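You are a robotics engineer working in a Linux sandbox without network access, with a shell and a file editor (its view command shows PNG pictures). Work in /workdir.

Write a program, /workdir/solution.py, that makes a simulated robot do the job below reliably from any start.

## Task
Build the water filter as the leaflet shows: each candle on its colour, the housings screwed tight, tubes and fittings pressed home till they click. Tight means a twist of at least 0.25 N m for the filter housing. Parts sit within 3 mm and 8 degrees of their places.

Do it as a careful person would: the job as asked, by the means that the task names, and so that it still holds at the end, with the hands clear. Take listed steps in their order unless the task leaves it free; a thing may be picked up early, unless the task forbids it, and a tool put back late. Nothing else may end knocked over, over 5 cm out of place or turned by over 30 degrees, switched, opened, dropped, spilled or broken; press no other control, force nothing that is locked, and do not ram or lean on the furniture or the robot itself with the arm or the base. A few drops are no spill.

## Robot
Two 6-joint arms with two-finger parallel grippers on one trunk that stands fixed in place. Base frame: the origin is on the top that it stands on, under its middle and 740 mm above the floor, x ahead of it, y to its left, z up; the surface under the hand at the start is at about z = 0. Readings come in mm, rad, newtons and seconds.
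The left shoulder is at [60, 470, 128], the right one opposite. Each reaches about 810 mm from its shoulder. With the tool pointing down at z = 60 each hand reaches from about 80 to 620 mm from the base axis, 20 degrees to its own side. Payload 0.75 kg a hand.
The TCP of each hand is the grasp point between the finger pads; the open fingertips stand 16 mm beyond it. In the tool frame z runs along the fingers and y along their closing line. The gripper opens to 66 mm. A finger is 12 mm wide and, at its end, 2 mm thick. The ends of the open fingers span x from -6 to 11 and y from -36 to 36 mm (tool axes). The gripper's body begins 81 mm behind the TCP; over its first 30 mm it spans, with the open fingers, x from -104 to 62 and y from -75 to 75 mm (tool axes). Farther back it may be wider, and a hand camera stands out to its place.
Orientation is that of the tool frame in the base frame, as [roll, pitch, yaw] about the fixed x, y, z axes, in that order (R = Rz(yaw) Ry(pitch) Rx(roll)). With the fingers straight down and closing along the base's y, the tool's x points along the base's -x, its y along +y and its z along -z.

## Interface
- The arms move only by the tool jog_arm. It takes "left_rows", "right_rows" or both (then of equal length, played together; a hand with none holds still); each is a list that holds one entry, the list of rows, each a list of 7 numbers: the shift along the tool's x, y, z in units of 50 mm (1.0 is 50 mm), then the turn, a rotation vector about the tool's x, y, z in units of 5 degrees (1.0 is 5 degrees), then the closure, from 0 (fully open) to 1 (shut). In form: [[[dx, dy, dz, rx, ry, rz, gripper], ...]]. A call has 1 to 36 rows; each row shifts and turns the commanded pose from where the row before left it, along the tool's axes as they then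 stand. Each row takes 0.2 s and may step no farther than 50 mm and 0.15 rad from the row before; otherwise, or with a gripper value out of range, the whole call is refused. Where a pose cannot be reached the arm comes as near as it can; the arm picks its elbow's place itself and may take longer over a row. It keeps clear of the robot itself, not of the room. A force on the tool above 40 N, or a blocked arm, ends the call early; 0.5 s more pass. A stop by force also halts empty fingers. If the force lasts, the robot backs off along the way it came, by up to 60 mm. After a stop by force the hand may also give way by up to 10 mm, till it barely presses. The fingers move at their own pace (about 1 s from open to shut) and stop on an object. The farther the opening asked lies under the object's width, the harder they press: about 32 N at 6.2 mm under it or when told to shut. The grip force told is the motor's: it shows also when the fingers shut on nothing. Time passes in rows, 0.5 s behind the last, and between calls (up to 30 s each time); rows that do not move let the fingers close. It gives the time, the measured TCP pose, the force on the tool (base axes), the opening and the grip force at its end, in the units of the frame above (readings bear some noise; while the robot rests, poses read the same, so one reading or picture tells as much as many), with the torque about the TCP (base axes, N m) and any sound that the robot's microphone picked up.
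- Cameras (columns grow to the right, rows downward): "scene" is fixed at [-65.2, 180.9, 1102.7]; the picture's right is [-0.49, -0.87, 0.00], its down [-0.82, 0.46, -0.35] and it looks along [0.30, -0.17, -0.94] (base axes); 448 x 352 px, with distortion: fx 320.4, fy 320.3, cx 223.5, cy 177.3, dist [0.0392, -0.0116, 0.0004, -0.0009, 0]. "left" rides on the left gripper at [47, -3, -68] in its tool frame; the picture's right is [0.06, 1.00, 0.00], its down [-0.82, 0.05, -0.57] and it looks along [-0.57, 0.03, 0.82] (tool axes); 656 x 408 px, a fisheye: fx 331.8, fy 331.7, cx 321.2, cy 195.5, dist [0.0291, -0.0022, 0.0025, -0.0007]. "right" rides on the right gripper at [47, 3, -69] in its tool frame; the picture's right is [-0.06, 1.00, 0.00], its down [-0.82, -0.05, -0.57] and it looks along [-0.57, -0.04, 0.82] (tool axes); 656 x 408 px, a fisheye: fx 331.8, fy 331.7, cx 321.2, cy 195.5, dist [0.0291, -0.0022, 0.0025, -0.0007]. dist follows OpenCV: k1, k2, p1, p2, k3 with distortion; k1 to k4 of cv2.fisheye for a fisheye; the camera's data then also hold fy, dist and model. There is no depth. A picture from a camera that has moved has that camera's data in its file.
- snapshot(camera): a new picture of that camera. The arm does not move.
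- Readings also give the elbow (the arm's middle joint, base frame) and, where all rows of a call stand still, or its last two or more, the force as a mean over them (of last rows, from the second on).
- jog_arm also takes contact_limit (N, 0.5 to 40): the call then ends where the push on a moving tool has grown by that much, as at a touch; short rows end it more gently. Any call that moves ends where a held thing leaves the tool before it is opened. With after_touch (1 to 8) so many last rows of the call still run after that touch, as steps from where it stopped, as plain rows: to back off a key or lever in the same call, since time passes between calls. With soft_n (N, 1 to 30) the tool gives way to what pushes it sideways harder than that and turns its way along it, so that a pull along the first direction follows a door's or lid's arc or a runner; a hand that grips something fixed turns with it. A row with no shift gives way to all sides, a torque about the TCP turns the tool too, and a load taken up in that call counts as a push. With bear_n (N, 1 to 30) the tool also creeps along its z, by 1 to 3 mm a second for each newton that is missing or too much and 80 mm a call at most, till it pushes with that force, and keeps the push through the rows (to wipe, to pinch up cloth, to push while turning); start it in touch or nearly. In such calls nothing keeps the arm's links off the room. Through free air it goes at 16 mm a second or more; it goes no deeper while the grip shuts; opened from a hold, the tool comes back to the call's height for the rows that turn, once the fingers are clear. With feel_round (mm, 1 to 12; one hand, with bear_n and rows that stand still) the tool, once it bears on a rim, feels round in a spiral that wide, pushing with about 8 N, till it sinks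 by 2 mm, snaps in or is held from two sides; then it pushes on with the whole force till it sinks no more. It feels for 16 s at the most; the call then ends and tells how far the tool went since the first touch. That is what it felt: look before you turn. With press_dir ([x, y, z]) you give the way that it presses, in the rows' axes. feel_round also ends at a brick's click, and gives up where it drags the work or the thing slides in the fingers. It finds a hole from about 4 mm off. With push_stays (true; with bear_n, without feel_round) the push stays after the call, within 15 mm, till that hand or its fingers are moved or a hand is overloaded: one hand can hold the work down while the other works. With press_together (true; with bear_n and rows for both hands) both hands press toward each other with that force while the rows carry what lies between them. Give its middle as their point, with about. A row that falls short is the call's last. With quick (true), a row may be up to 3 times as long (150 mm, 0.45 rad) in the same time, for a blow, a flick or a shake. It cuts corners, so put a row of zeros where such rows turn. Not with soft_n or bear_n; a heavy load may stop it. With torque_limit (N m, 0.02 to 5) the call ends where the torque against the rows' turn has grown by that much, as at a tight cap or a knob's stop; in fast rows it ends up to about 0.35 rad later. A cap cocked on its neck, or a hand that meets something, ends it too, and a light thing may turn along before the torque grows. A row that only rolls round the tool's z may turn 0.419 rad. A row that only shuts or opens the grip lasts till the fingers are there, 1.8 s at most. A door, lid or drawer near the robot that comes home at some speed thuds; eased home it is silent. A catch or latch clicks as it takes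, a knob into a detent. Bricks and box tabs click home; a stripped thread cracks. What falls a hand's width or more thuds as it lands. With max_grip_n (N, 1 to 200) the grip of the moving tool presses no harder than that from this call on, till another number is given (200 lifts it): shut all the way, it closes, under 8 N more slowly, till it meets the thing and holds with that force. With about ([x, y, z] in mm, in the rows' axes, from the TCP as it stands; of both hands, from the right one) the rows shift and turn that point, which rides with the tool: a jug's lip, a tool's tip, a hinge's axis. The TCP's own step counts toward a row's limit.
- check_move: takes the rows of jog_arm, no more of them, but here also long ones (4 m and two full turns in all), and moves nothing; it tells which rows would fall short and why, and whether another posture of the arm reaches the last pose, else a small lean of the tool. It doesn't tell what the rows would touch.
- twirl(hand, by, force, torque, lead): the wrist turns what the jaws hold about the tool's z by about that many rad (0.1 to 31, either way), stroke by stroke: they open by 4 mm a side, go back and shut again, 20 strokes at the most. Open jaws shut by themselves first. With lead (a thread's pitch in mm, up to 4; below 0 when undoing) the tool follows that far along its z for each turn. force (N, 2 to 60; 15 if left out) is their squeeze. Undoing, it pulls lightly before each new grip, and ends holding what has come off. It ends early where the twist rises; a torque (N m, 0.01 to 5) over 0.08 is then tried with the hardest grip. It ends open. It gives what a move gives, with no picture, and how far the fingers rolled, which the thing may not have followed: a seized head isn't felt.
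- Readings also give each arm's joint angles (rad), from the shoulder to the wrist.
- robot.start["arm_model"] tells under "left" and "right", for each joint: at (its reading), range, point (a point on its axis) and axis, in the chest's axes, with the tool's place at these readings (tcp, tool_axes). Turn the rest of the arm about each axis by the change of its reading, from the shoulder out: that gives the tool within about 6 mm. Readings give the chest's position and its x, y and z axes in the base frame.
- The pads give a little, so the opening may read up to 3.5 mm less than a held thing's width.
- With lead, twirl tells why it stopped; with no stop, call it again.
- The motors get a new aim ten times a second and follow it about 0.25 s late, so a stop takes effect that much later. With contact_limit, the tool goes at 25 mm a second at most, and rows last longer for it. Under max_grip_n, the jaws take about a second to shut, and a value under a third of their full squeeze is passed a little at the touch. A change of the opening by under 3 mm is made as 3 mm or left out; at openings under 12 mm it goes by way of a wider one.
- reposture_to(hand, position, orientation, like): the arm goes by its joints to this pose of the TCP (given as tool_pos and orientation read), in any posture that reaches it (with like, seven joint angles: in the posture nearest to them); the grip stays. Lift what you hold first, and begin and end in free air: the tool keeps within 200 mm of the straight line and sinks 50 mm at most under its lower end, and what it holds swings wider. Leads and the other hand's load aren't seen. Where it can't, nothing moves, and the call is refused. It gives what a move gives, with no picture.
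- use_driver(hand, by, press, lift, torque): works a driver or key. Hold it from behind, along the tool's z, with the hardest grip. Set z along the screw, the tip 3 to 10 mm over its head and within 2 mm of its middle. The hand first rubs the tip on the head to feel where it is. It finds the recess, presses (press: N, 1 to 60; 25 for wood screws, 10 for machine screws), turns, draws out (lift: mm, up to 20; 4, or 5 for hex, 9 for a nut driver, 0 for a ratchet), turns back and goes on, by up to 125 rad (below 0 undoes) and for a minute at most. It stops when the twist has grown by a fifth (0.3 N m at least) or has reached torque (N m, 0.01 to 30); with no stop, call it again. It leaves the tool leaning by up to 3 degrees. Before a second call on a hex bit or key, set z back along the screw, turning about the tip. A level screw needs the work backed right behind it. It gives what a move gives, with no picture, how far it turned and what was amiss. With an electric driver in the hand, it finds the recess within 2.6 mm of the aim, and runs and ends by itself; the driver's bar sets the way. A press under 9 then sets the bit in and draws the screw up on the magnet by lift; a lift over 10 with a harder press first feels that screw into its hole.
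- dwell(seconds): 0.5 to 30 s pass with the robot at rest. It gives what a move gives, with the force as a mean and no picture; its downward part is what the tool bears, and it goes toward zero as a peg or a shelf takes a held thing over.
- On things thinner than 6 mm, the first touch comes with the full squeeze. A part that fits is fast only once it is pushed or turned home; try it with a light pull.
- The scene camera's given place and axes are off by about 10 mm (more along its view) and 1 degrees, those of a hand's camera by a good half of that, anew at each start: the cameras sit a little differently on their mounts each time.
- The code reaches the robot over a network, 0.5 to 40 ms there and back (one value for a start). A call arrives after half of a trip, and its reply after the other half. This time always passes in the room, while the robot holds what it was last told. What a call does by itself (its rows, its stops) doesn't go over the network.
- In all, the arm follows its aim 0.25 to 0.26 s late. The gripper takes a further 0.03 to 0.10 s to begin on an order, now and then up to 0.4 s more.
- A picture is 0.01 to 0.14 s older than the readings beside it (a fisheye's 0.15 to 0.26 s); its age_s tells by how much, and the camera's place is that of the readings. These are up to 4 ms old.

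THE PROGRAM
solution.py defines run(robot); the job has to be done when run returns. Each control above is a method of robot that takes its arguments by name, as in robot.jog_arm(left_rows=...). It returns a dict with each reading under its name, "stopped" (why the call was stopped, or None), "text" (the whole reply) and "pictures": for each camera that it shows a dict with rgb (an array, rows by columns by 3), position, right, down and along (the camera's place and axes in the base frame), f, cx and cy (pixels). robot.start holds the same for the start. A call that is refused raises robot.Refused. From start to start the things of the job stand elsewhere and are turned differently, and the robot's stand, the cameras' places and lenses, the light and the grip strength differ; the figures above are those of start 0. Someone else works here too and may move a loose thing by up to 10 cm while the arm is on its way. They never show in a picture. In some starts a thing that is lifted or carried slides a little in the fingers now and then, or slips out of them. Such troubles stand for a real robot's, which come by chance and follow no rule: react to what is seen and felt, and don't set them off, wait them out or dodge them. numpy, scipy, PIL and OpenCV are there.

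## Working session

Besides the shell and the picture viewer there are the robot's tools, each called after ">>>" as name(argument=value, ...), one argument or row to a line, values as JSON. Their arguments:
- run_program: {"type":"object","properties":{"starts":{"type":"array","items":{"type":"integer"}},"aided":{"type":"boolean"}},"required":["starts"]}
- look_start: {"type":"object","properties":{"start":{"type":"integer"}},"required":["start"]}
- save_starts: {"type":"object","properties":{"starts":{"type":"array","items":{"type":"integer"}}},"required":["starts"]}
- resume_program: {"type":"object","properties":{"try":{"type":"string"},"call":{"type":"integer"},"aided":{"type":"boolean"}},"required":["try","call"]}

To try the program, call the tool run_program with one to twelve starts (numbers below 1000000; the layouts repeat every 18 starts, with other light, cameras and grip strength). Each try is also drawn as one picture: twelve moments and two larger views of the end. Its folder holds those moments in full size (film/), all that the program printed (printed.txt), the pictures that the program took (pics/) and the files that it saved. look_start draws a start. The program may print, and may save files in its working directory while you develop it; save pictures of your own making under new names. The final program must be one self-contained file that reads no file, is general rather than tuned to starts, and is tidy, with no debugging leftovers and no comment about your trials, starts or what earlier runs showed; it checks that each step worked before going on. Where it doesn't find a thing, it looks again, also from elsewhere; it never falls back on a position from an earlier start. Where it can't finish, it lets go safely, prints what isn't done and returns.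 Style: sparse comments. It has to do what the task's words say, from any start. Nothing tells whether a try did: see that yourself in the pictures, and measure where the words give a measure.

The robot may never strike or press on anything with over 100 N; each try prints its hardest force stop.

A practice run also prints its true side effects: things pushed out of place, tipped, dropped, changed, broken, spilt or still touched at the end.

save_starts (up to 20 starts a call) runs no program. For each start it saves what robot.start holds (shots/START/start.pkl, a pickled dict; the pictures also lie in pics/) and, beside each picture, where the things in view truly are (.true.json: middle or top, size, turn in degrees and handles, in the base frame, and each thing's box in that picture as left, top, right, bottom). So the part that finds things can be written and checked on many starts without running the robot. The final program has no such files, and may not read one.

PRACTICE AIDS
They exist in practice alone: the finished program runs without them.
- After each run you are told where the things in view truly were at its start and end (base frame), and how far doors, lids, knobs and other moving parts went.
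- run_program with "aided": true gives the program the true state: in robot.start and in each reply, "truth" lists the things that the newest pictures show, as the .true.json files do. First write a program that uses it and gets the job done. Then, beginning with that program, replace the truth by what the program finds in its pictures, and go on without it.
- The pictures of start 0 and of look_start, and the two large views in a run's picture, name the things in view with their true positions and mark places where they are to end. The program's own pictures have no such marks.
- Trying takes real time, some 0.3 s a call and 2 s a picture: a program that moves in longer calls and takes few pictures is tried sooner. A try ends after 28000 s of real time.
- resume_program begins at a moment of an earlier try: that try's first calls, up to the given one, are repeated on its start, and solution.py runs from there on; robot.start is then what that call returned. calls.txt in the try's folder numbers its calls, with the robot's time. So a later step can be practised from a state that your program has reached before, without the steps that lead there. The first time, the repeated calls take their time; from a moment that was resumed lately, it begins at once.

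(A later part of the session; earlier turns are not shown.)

View /workdir/v/r.png

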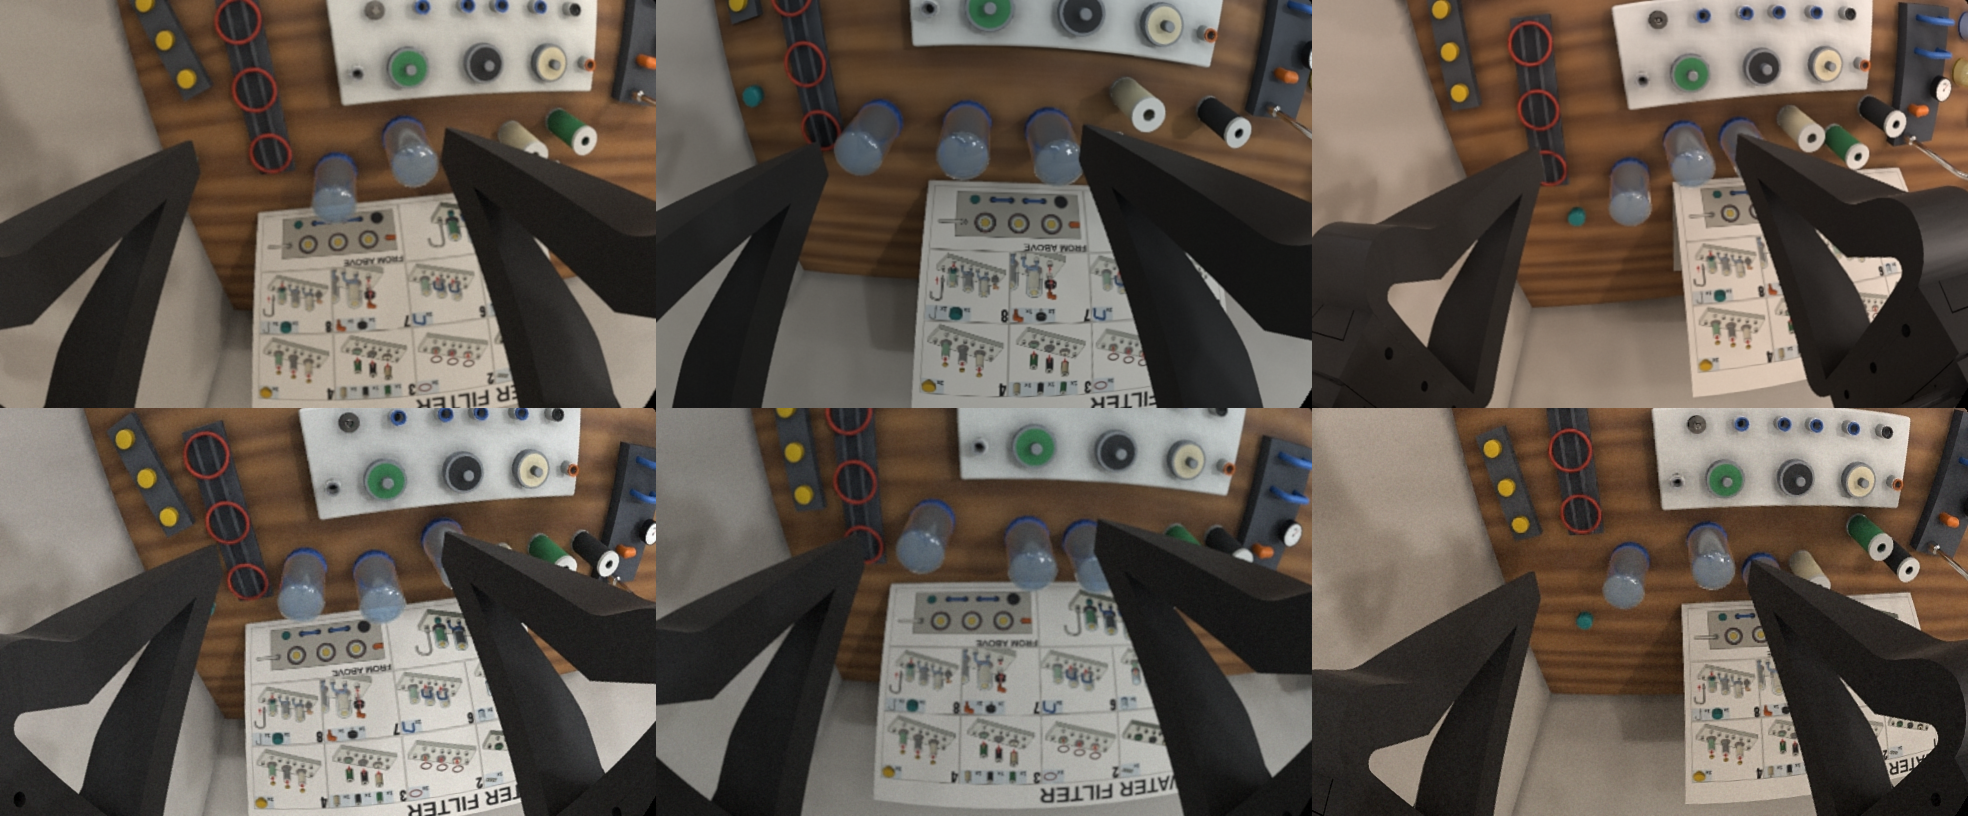

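```bash
cd /workdir; cat > base.py <<'EOF'
import numpy as np, cv2, pickle, time
from scipy.spatial.transform import Rotation as Rot
np.set_printoptions(precision=2, suppress=True, linewidth=200)
DOWN = np.diag([-1., 1., -1.])
def rz(d): return Rot.from_euler('z', d, degrees=True).as_matrix()
def ry(d): return Rot.from_euler('y', d, degrees=True).as_matrix()
def rx(d): return Rot.from_euler('x', d, degrees=True).as_matrix()
class H:
    def __init__(s, robot, side):
        s.r=robot; s.side=side; s.last=robot.start; s.g=0.0
    def pose(s, r=None):
        r=r or s.last
        return np.array(r[s.side+'_tool_pos']), Rot.from_euler('xyz', r[s.side+'_orientation']).as_matrix()
    def rows(s,p0,R0,p1,R1,step=40,ang=0.13,g=None):
        rv=Rot.from_matrix(R0.T@R1).as_rotvec()
        n=max(1,int(np.ceil(max(np.linalg.norm(p1-p0)/step,np.linalg.norm(rv)/ang))))
        out=[];R=R0
        for i in range(n):
            out.append([*(R.T@(p1-p0)/n/50),*(np.degrees(rv/n)/5),s.g if g is None else g])
            R=R@Rot.from_rotvec(rv/n).as_matrix()
        return [[float(v) for v in r] for r in out]
    def jog(s,rows,**kw):
        s.last=s.r.jog_arm(**{s.side+'_rows':[rows]},**kw)
        return s.last
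    def go(s,p,R,step=40,still=1,**kw):
        p0,R0=s.pose()
        rows=s.rows(p0,R0,np.array(p,float),R,step)+[[0,0,0,0,0,0,s.g]]*still
        while rows:
            r=s.jog(rows[:36],**kw); rows=rows[36:]
        q,Q=s.pose()
        print('go',np.array(p),'err',q-p,np.degrees(Rot.from_matrix(Q@R.T).as_rotvec()),'F',r[s.side+'_force'],r['stopped'],'t',r['t'])
        return r
    def snap(s,name=None):
        r=s.r.snapshot(camera=s.side)
        if name: pickle.dump(r,open(name+'.pkl','wb'))
        return r
EOF
cat > exp.py <<'EOF'
def run(robot):
    print(robot.start.keys()); print(robot.start.get('truth'))
    print([a for a in dir(robot) if not a.startswith('_')])
    h=H(robot,'right')
    r=h.go([280,-250,280],DOWN)
    print(r.keys()); print(r['text']); print(r.get('pictures',{}).keys())
    r=h.jog([[0,0,0,0,0,0,0]]); print(h.pose()[0])
    r=h.jog([[0,0,0,0,0,0,0]]); print(h.pose()[0])
    r=h.go([280,-250,280],DOWN)
    r=h.go([280,-250,280],DOWN)
    r=h.snap('a0'); print(r.keys(), r['text'])
    for i,(p,pt) in enumerate([([400,-230,260],-20),([450,-300,230],-30),([450,-160,230],-30),([450,-160,170],-20),([450,-300,170],-20)]):
        h.go([p[0]-30,p[1],max(p[2],230)],ry(pt)@DOWN)
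        h.go(p,ry(pt)@DOWN,still=2)
        h.snap(f'l{i}')
    h.go([330,-250,250],DOWN)
    for i,p in enumerate([[330,-250,130],[330,-100,130],[330,50,150],[400,100,200]]):
        h.go(p,DOWN,still=2); h.snap(f'h{i}')
EOF
cat base.py exp.py > solution.py
```

```text
(no output)
```

>>> run_program(
  starts=[0],
  aided=true,
)

```text
start 0: the program ran to its end; ended at 25 s after 30 calls; force stops 0; side effects: none; picture: runs/003_start0/film.png
truly, at the start (base frame, mm): sealing ring middle [234.0, -460.0, 18.0], turned -86.0 degrees; sediment candle middle [420.0, -96.0, 38.0], turned -89.0 degrees; candle bung middle [254.0, -550.0, 14.0], turned -95.0 degrees; sealing ring middle [322.0, -454.0, 18.0], turned -86.0 degrees; carbon candle middle [335.0, 37.0, 38.0], turned -95.0 degrees; candle bung middle [312.0, -555.0, 14.0], turned -95.0 degrees; sealing ring middle [409.0, -448.0, 18.0], turned -86.0 degrees; mineral candle middle [388.0, -42.0, 38.0], turned -81.0 degrees; candle bung middle [370.0, -560.0, 14.0], turned -95.0 degrees; filter housing middle [407.0, -197.0, 50.0], turned -83.0 degrees; filter housing middle [408.0, -273.0, 50.0], turned -85.0 degrees; filter housing middle [414.0, -374.0, 50.0], turned -91.0 degrees; link tube middle [216.0, 143.0, 32.0], turned -93.0 degrees; link tube middle [266.0, 140.0, 32.0], turned -93.0 degrees; inlet elbow middle [358.0, 118.0, 25.0], turned -93.0 degrees; pressure gauge middle [324.0, 162.0, 26.0], turned -93.0 degrees
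truly, at the end (base frame, mm): sealing ring middle [234.0, -460.0, 18.0], turned -86.0 degrees; sediment candle middle [420.0, -96.0, 38.0], turned -89.0 degrees; candle bung middle [254.0, -550.0, 14.0], turned -95.0 degrees; sealing ring middle [322.0, -454.0, 18.0], turned -86.0 degrees; carbon candle middle [335.0, 37.0, 38.0], turned -95.0 degrees; candle bung middle [312.0, -555.0, 14.0], turned -95.0 degrees; sealing ring middle [409.0, -448.0, 18.0], turned -86.0 degrees; mineral candle middle [388.0, -42.0, 38.0], turned -81.0 degrees; candle bung middle [370.0, -560.0, 14.0], turned -95.0 degrees; filter housing middle [407.0, -197.0, 50.0], turned -83.0 degrees; filter housing middle [408.0, -273.0, 50.0], turned -85.0 degrees; filter housing middle [414.0, -374.0, 50.0], turned -91.0 degrees; link tube middle [216.0, 143.0, 32.0], turned -93.0 degrees; link tube middle [266.0, 140.0, 32.0], turned -93.0 degrees; inlet elbow middle [358.0, 118.0, 25.0], turned -93.0 degrees; pressure gauge middle [324.0, 162.0, 26.0], turned -93.0 degrees
tion', 'chest axes', 'truth', 'pictures'])
t: 1.5
left_tool_pos: [395.6, 471.0, 263.2]
left_orientation: [3.14, -0.021, -3.14]
left_force: [0.9, -0.4, 1.2]
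left_torque: [0.06, 0.04, 0.06]
left_gripper_width: 65.9
left_finger_force: 0.1
left_joint angles: [-0.002, -0.059, 0.0, 1.524, -0.002, 1.698, -0.002]
left_elbow: [102.0, 470.0, 431.1]
right_tool_pos: [279.4, -253.2, 277.5]
right_orientation: [-3.133, -0.002, -3.142]
right_force: [-4.9, -6.3, -5.3]
right_torque: [0.13, -0.05, 0.17]
right_gripper_width: 65.9
right_finger_force: 0.1
right_joint angles: [0.784, -0.152, 0.0, 1.576, -0.005, 1.724, 0.782]
right_elbow: [68.9, -460.9, 433.9]
right joints allow a turn about the tool's z of: [2.269, -3.84]
chest position: [-0.2, -0.1, 128.0]
chest axes: [[1.0, 0.0, 0.0], [0.0, 1.0, 0.0], [0.0, 0.0, 1.0]]
dict_keys([])
[ 279.5 -253.1  277.2]
[ 279.5 -253.1  277.2]
go [ 280 -250  280] err [1.1 0.  0. ] [-0.21  0.11  0.09] F [-3.7, -5.5, -5.7] None t 3.9
go [ 280 -250  280] err [0.5 1.6 0.1] [ 0.03 -0.06  0.09] F [0.3, -1.6, -0.8] None t 4.8
dict_keys(['stopped', 'text', 'taken', 'truth', 'pictures']) taken
go [ 370 -230  260] err [-1.7  3.   5.8] [ 0.73 -0.4   0.36] F [0.2, 0.2, 3.8] None t 6.1
go [ 400 -230  260] err [-0.8 -2.3 -4. ] [-0.46  0.52 -0.6 ] F [-7.5, -5.3, -4.2] None t 7.2
go [ 420 -300  230] err [ 1.8  2.4 -2.2] [0.18 0.61 0.13] F [7.6, 3.8, 3.6] None t 8.4
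go [ 450 -300  230] err [-4.  -0.8 -0.7] [-0.03 -0.31 -0.11] F [-7.3, -3.5, -3.4] None t 9.5
go [ 420 -160  230] err [ 1.9 -3.2  1.5] [-0.32 -0.48  0.24] F [-5.7, -7.8, -3.4] None t 11.0
go [ 450 -160  230] err [-1.   1.5  1.3] [-0.08  0.21 -0.01] F [-7.2, -7.7, -3.3] None t 12.1
go [ 420 -160  230] err [ 0.6  2.5 -0.4] [ 0.19 -0.23  0.09] F [-6.3, -6.2, -3.9] None t 13.3
go [ 450 -160  170] err [2.6 0.5 5.6] [ 0.68 -0.29 -0.47] F [-0.4, 0.8, 3.2] None t 14.6
go [ 420 -300  230] err [ 3.4  0.9 -6. ] [-0.25  0.81  0.12] F [7.9, 5.9, 2.5] None t 16.1
go [ 450 -300  170] err [-1.8 -0.1  7.5] [ 0.19 -0.68  0.16] F [0.4, 1.8, 3.2] None t 17.4
go [ 330 -250  250] err [  3.5  -3.7 -11.8] [-1.3   0.8   0.21] F [1.2, -0.9, -3.9] None t 18.9
go [ 330 -250  130] err [-0.4  3.  11.7] [ 1.06 -1.09 -0.37] F [1.0, -1.0, 3.4] None t 20.5
go [ 330 -100  130] err [-4.3 -2.2 -5.2] [-0.38  0.4   0.38] F [-6.4, -9.0, -2.1] None t 22.2
go [330  50 150] err [  4.1 -27.3  -4.6] [-0.49 -0.    0.09] F [-1.9, -4.7, -0.6] None t 23.9
go [400 100 200] err [-65.9 -77.2 -54.5] [-0.49 -0.    0.09] F [-2.6, -4.6, 0.6] None t 24.6
```

```bash
cd /workdir; ls -R runs/003_start0 | head -70; head -c 1500 runs/003_start0/printed.txt; cat runs/003_start0/calls.txt | head -20 | cut -c1-300
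```

```text
runs/003_start0:
a0.pkl
calls.txt
film
film.png
h0.pkl
h1.pkl
h2.pkl
h3.pkl
l0.pkl
l1.pkl
l2.pkl
l3.pkl
l4.pkl
pics
printed.txt
solution.py

runs/003_start0/film:
00_0s.png
01_0s.png
02_6s.png
03_6s.png
04_12s.png
05_12s.png
06_17s.png
07_17s.png
08_24s.png
09_24s.png
10_25s.png
11_25s.png

runs/003_start0/pics:
000_left.json
000_left.png
000_right.json
000_right.png
000_scene.json
000_scene.png
006_right.json
006_right.png
010_right.json
010_right.png
013_right.json
013_right.png
017_right.json
017_right.png
020_right.json
020_right.png
024_right.json
024_right.png
027_right.json
027_right.png
029_right.json
029_right.png
032_right.json
032_right.png
034_right.json
034_right.png
dict_keys(['stopped', 'text', 't', 'left_tool_pos', 'left_orientation', 'left_force', 'left_torque', 'left_gripper_width', 'left_finger_force', 'left_joint angles', 'left_elbow', 'right_tool_pos', 'right_orientation', 'right_force', 'right_torque', 'right_gripper_width', 'right_finger_force', 'right_joint angles', 'right_elbow', 'chest position', 'chest axes', 'truth', 'pictures', 'arm_model'])
[{'name': 'sealing ring', 'centre': [234.0, -460.0, 18.0], 'size': [56.0, 56.0, 4.0], 'yaw': -86.0, 'tilt': 0, 'foot_top_z': [16.0, 20.0]}, {'name': 'sediment candle', 'centre': [420.0, -96.0, 38.0], 'size': [37.0, 37.0, 75.0], 'yaw': -89.0, 'tilt': 0, 'foot_top_z': [0.0, 75.0]}, {'name': 'candle bung', 'centre': [254.0, -550.0, 14.0], 'size': [24.0, 24.0, 17.0], 'yaw': -95.0, 'tilt': 0, 'foot_top_z': [5.0, 22.0]}, {'name': 'sealing ring', 'centre': [322.0, -454.0, 18.0], 'size': [56.0, 56.0, 4.0], 'yaw': -86.0, 'tilt': 0, 'foot_top_z': [16.0, 20.0]}, {'name': 'carbon candle', 'centre': [335.0, 37.0, 38.0], 'size': [37.0, 37.0, 75.0], 'yaw': -95.0, 'tilt': 0, 'foot_top_z': [0.0, 75.0]}, {'name':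 'candle bung', 'centre': [312.0, -555.0, 14.0], 'size': [24.0, 24.0, 17.0], 'yaw': -95.0, 'tilt': 0, 'foot_top_z': [5.0, 22.0]}, {'name': 'sealing ring', 'centre': [409.0, -448.0, 18.0], 'size': [56.0, 56.0, 4.0], 'yaw': -86.0, 'tilt': 0, 'foot_top_z': [16.0, 20.0]}, {'name': 'mineral candle', 'centre': [388.0, -42.0, 38.0], 'size': [37.0, 37.0, 75.0], 'yaw': -81.0, 'tilt': 0, 'foot_top_z': [0.1 1.5 s jog_arm
2 2.2 s jog_arm
3 3.0 s jog_arm
4 3.9 s jog_arm
5 4.8 s jog_arm
6 4.8 s snapshot
7 6.1 s jog_arm
8 7.2 s jog_arm
9 7.2 s snapshot
10 8.4 s jog_arm
11 9.5 s jog_arm
12 9.5 s snapshot
13 11.0 s jog_arm
14 12.1 s jog_arm
15 12.1 s snapshot
16 13.3 s jog_arm
17 14.6 s jog_arm
18 14.6 s snapshot
19 16.1 s jog_arm
20 17.4 s jog_arm
```

View /workdir/runs/003_start0/film.png

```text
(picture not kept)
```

```bash
cd /workdir; python3 -c "
import cv2,numpy as np
d='runs/003_start0/pics/'
ims=[cv2.resize(cv2.imread(d+f'{i:03d}_right.png')[::-1,::-1],None,fx=1.5,fy=1.5,interpolation=cv2.INTER_CUBIC) for i in [13,17,20,24]]
cv2.imwrite('v/a.png',np.vstack([np.hstack(ims[:2]),np.hstack(ims[2:])]))
ims=[cv2.resize(cv2.imread(d+f'{i:03d}_right.png'),None,fx=1.5,fy=1.5,interpolation=cv2.INTER_CUBIC) for i in [6,27,29,32]]
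cv2.imwrite('v/b.png',np.vstack([np.hstack(ims[:2]),np.hstack(ims[2:])]))
"
```

```text
(no output)
```

View /workdir/v/a.png

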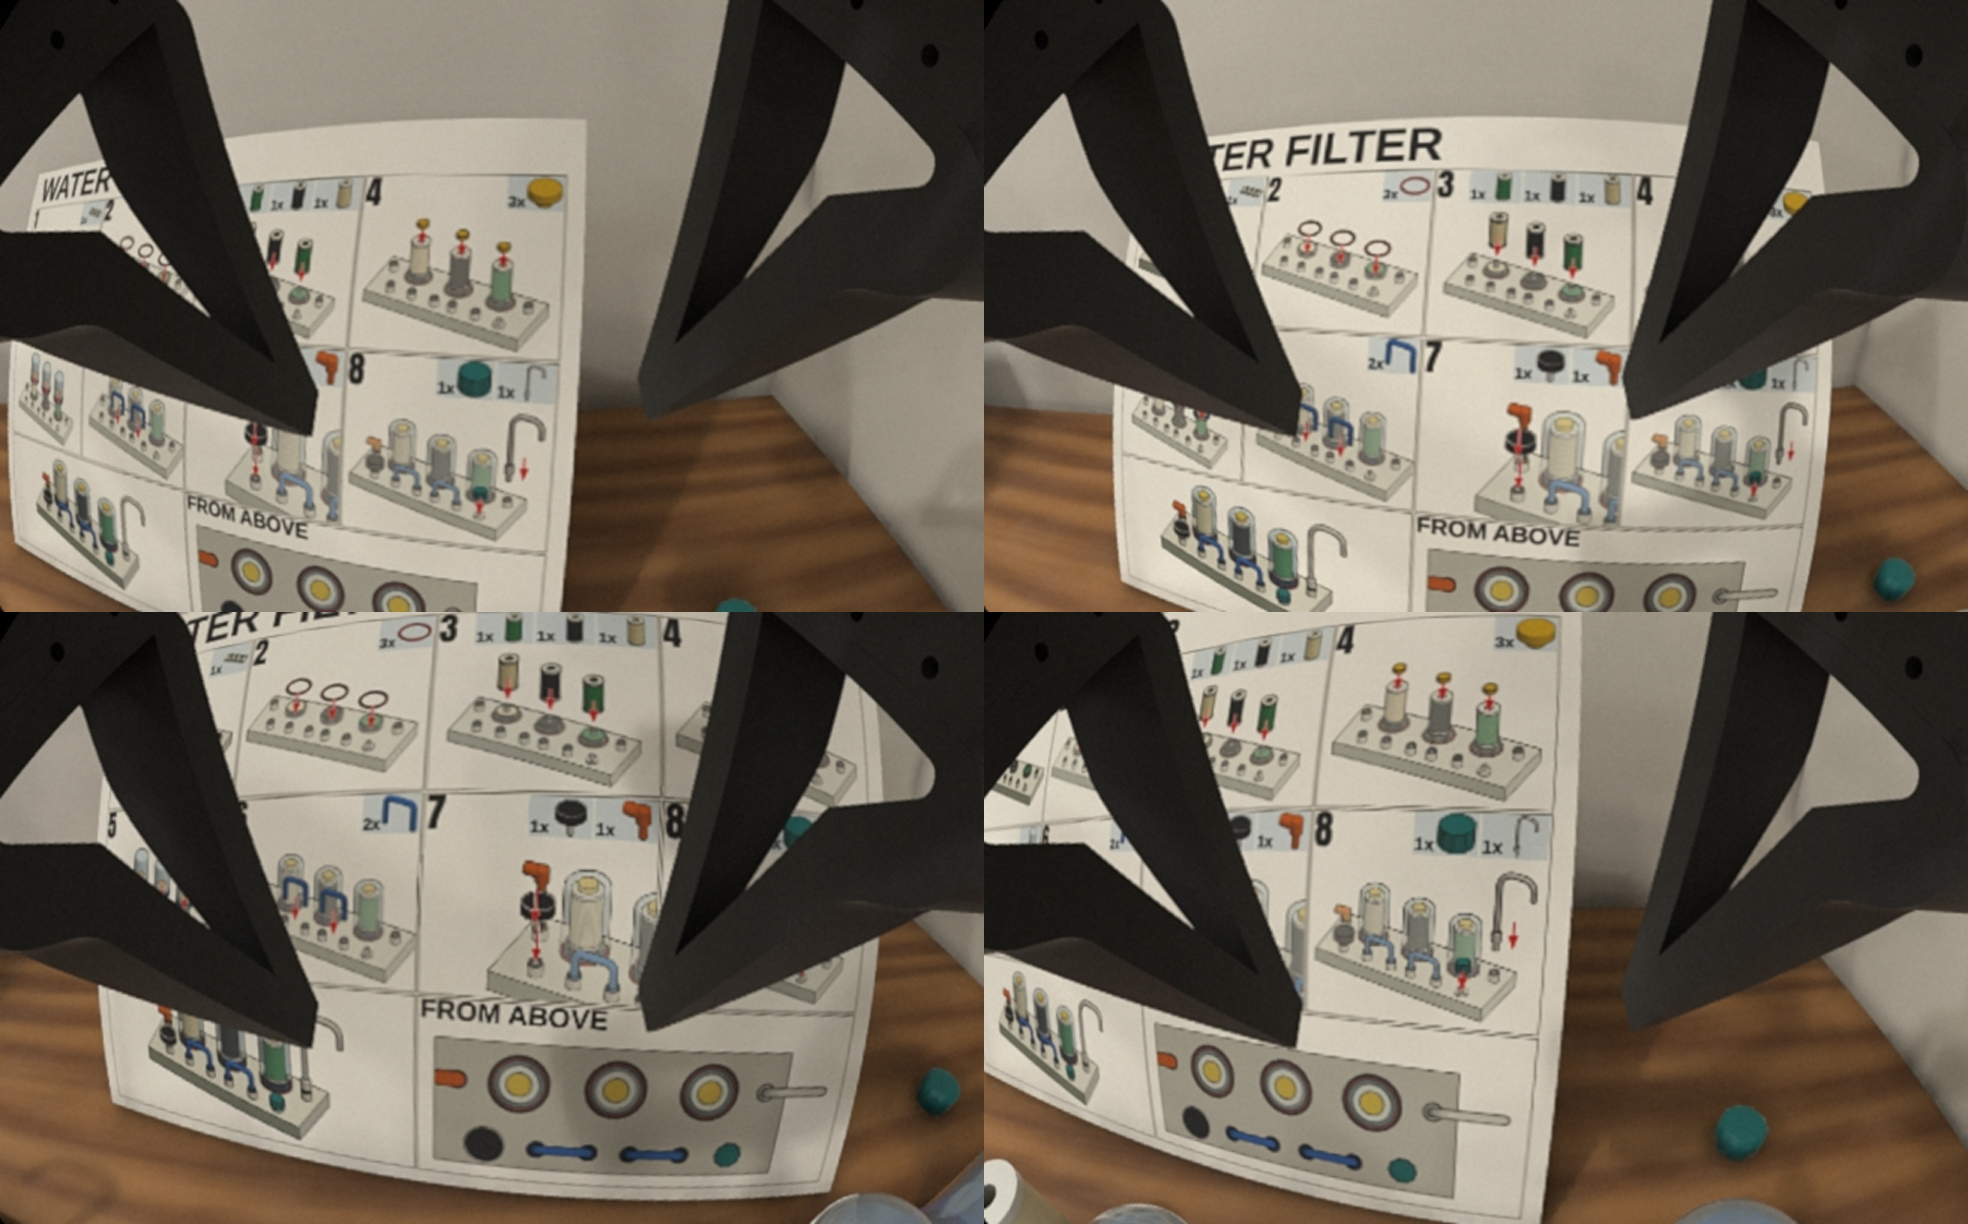

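View /workdir/v/b.png

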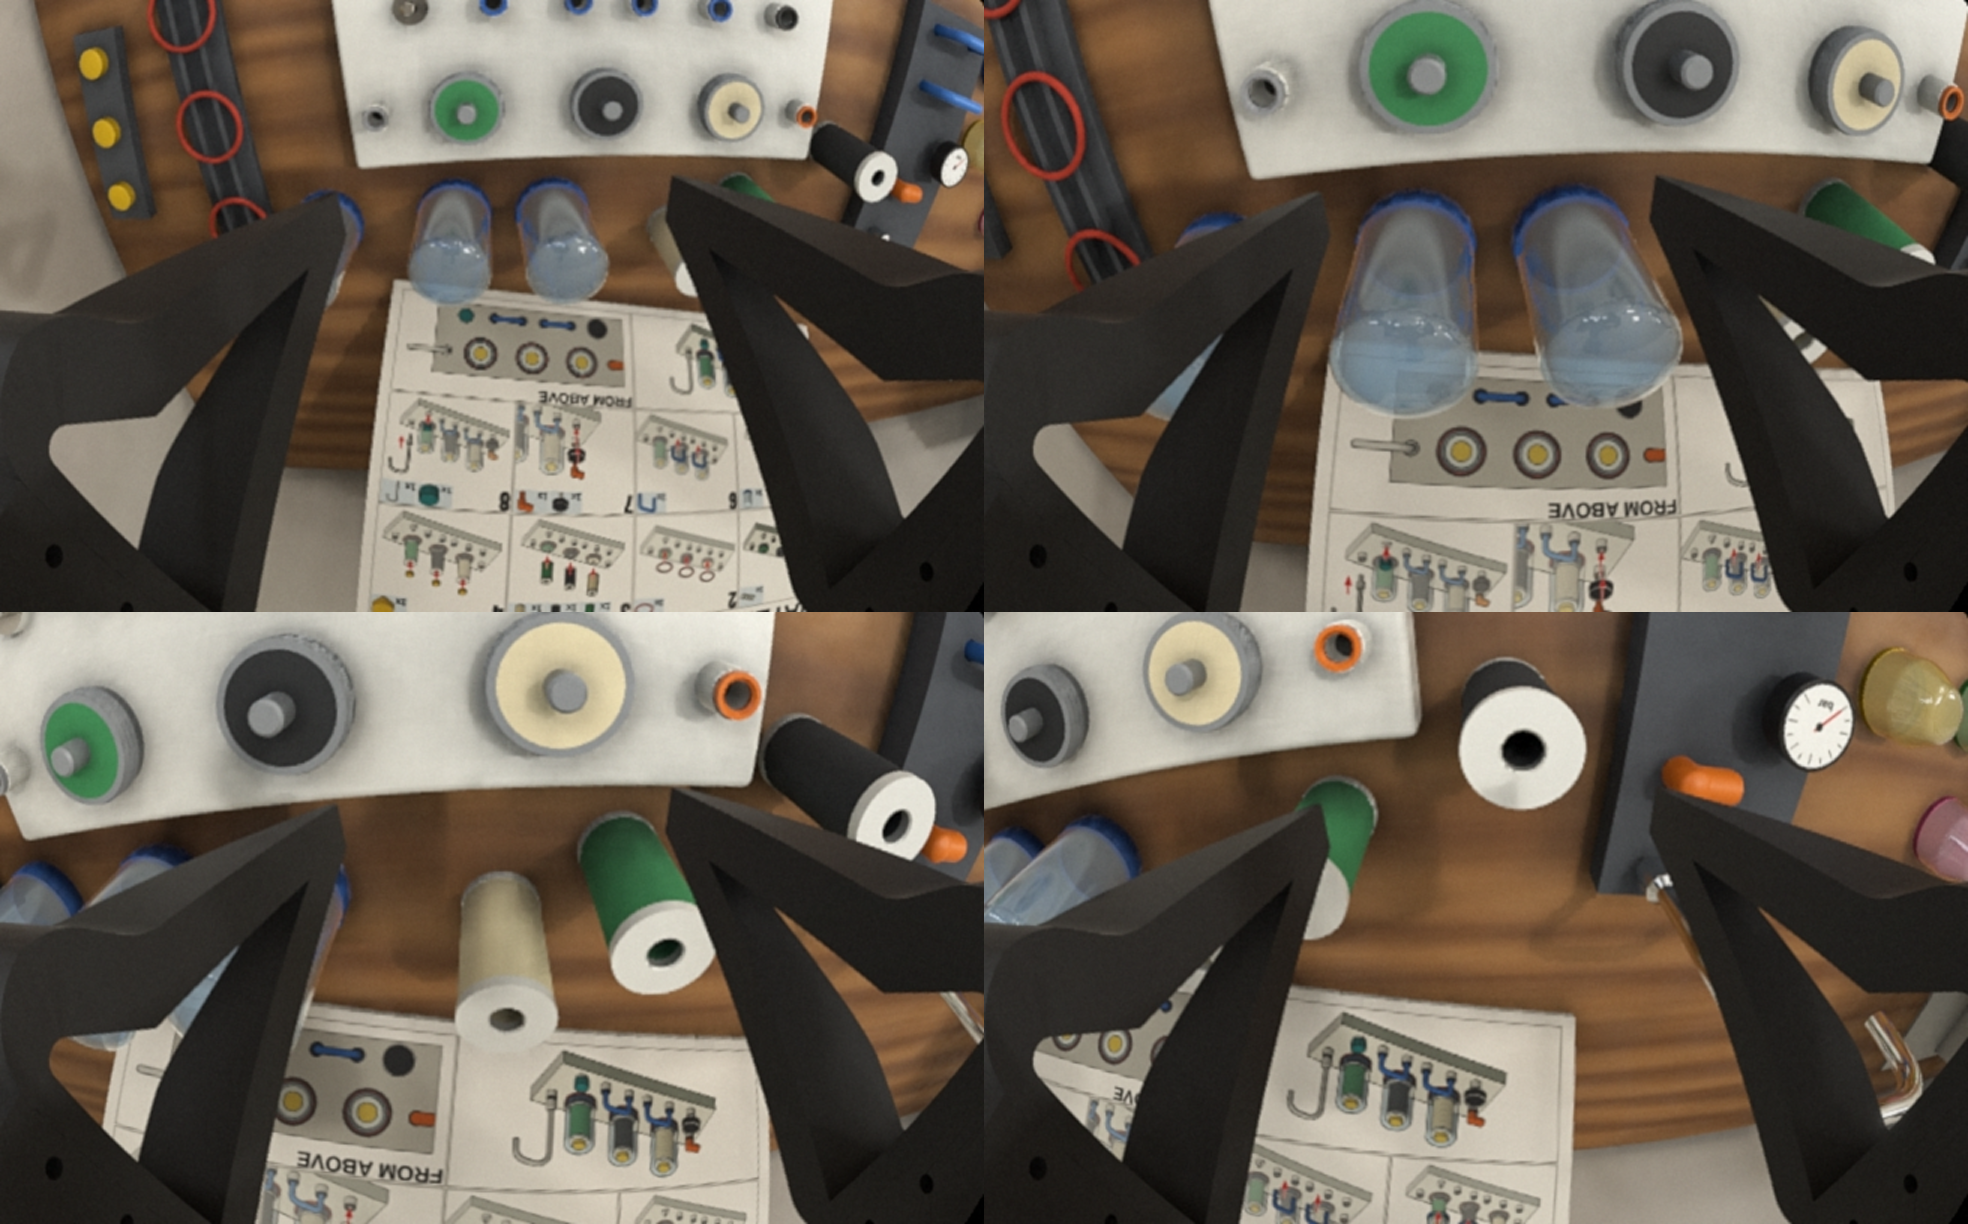

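```bash
cd /workdir
cat > base.py <<'EOF'
import numpy as np, cv2, pickle, time
from scipy.spatial.transform import Rotation as Rot
np.set_printoptions(precision=2, suppress=True, linewidth=200)
DOWN = np.diag([-1., 1., -1.])
def rz(d): return Rot.from_euler('z', d, degrees=True).as_matrix()
def ry(d): return Rot.from_euler('y', d, degrees=True).as_matrix()
def rx(d): return Rot.from_euler('x', d, degrees=True).as_matrix()
LOG=[]
class H:
    def __init__(s, robot, side):
        s.r=robot; s.side=side; s.last=robot.start; s.g=0.0; s.cp,s.cR=s.pose()
    def pose(s, r=None):
        r=r or s.last
        return np.array(r[s.side+'_tool_pos']), Rot.from_euler('xyz', r[s.side+'_orientation']).as_matrix()
    def rows(s,p0,R0,p1,R1,step=40,ang=0.13,g=None):
        rv=Rot.from_matrix(R0.T@R1).as_rotvec()
        n=max(1,int(np.ceil(max(np.linalg.norm(p1-p0)/step,np.linalg.norm(rv)/ang))))
        out=[];R=R0
        for i in range(n):
            out.append([*(R.T@(p1-p0)/n/50),*(np.degrees(rv/n)/5),s.g if g is None else g])
            R=R@Rot.from_rotvec(rv/n).as_matrix()
        return [[float(v) for v in r] for r in out]
    def jog(s,rows,**kw):
        s.last=s.r.jog_arm(**{s.side+'_rows':[rows]},**kw)
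        for r in rows:
            s.cp=s.cp+s.cR@np.array(r[:3])*50; s.cR=s.cR@Rot.from_rotvec(np.radians(r[3:6])*5).as_matrix()
        LOG.append(dict(side=s.side,cp=s.cp,cR=s.cR,r={k:v for k,v in s.last.items() if k not in('pictures','truth')}))
        return s.last
    def go(s,p,R,step=40,still=1,quiet=False,**kw):
        p=np.array(p,float)
        rows=s.rows(s.cp,s.cR,p,R,step)+[[0,0,0,0,0,0,s.g]]*still
        while rows:
            r=s.jog(rows[:36],**kw); rows=rows[36:]
        q,Q=s.pose()
        if not quiet: print('go',p,'err',q-p,np.degrees(Rot.from_matrix(Q@R.T).as_rotvec()),'F',r[s.side+'_force'],r['stopped'],'t',r['t'])
        return r
    def snap(s,name=None):
        r=s.r.snapshot(camera=s.side)
        d=dict(side=s.side,pic=r['pictures'][s.side],r={k:v for k,v in s.last.items() if k not in('pictures','truth')},truth=r.get('truth'),cp=s.cp,cR=s.cR)
        if name: pickle.dump(d,open(name+'.pkl','wb'))
        return d
EOF
cat > exp.py <<'EOF'
def run(robot):
    pickle.dump(robot.start,open('start.pkl','wb'))
    h=H(robot,'right'); l=H(robot,'left')
    l.go([300,430,260],DOWN)
    n=0
    V=[([250,-200,250],0,0,0),([200,-200,200],0,0,0),([220,-330,200],0,0,0),([220,-80,200],0,0,0),([230,-170,130],0,0,0),([230,-280,110],0,0,0),([230,-70,110],0,0,0),
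       ([280,-280,170],45,0,0),([300,-280,170],90,0,0),([300,-150,170],90,0,0),([280,-100,170],-45,0,0),([300,-80,170],-90,0,0),([290,-200,180],0,0,0),
       ([200,-170,140],0,-20,0),([250,-170,180],0,20,0),([250,-100,160],0,0,25),([250,-250,160],0,0,-20),
       ([270,-450,200],0,0,0),([280,-500,120],0,0,0),([380,-450,180],0,0,0),([380,-280,200],0,0,0),([350,-100,180],0,0,0)]
    for p,yaw,pt,rl in V:
        h.go(p,rx(rl)@rz(yaw)@ry(pt)@DOWN,still=2); h.snap(f'v{n:02d}'); n+=1
    h.go([280,-400,270],DOWN)
    V=[([250,150,250],0,0,0),([200,130,150],0,0,0),([300,130,130],0,0,0),([250,0,200],0,0,0),([220,-30,130],0,0,0),([220,-90,150],0,0,-20),([220,-170,150],0,0,-40),
       ([280,20,200],-45,0,0),([300,30,200],-90,0,0),([330,200,230],-90,0,0),([330,60,230],90,0,0),([300,130,230],0,-25,0)]
    for p,yaw,pt,rl in V:
        l.go(p,rx(rl)@rz(yaw)@ry(pt)@DOWN,still=2); l.snap(f'v{n:02d}'); n+=1
    pickle.dump(LOG,open('log.pkl','wb'))
EOF
cat base.py exp.py > solution.py
```

```text
(no output)
```

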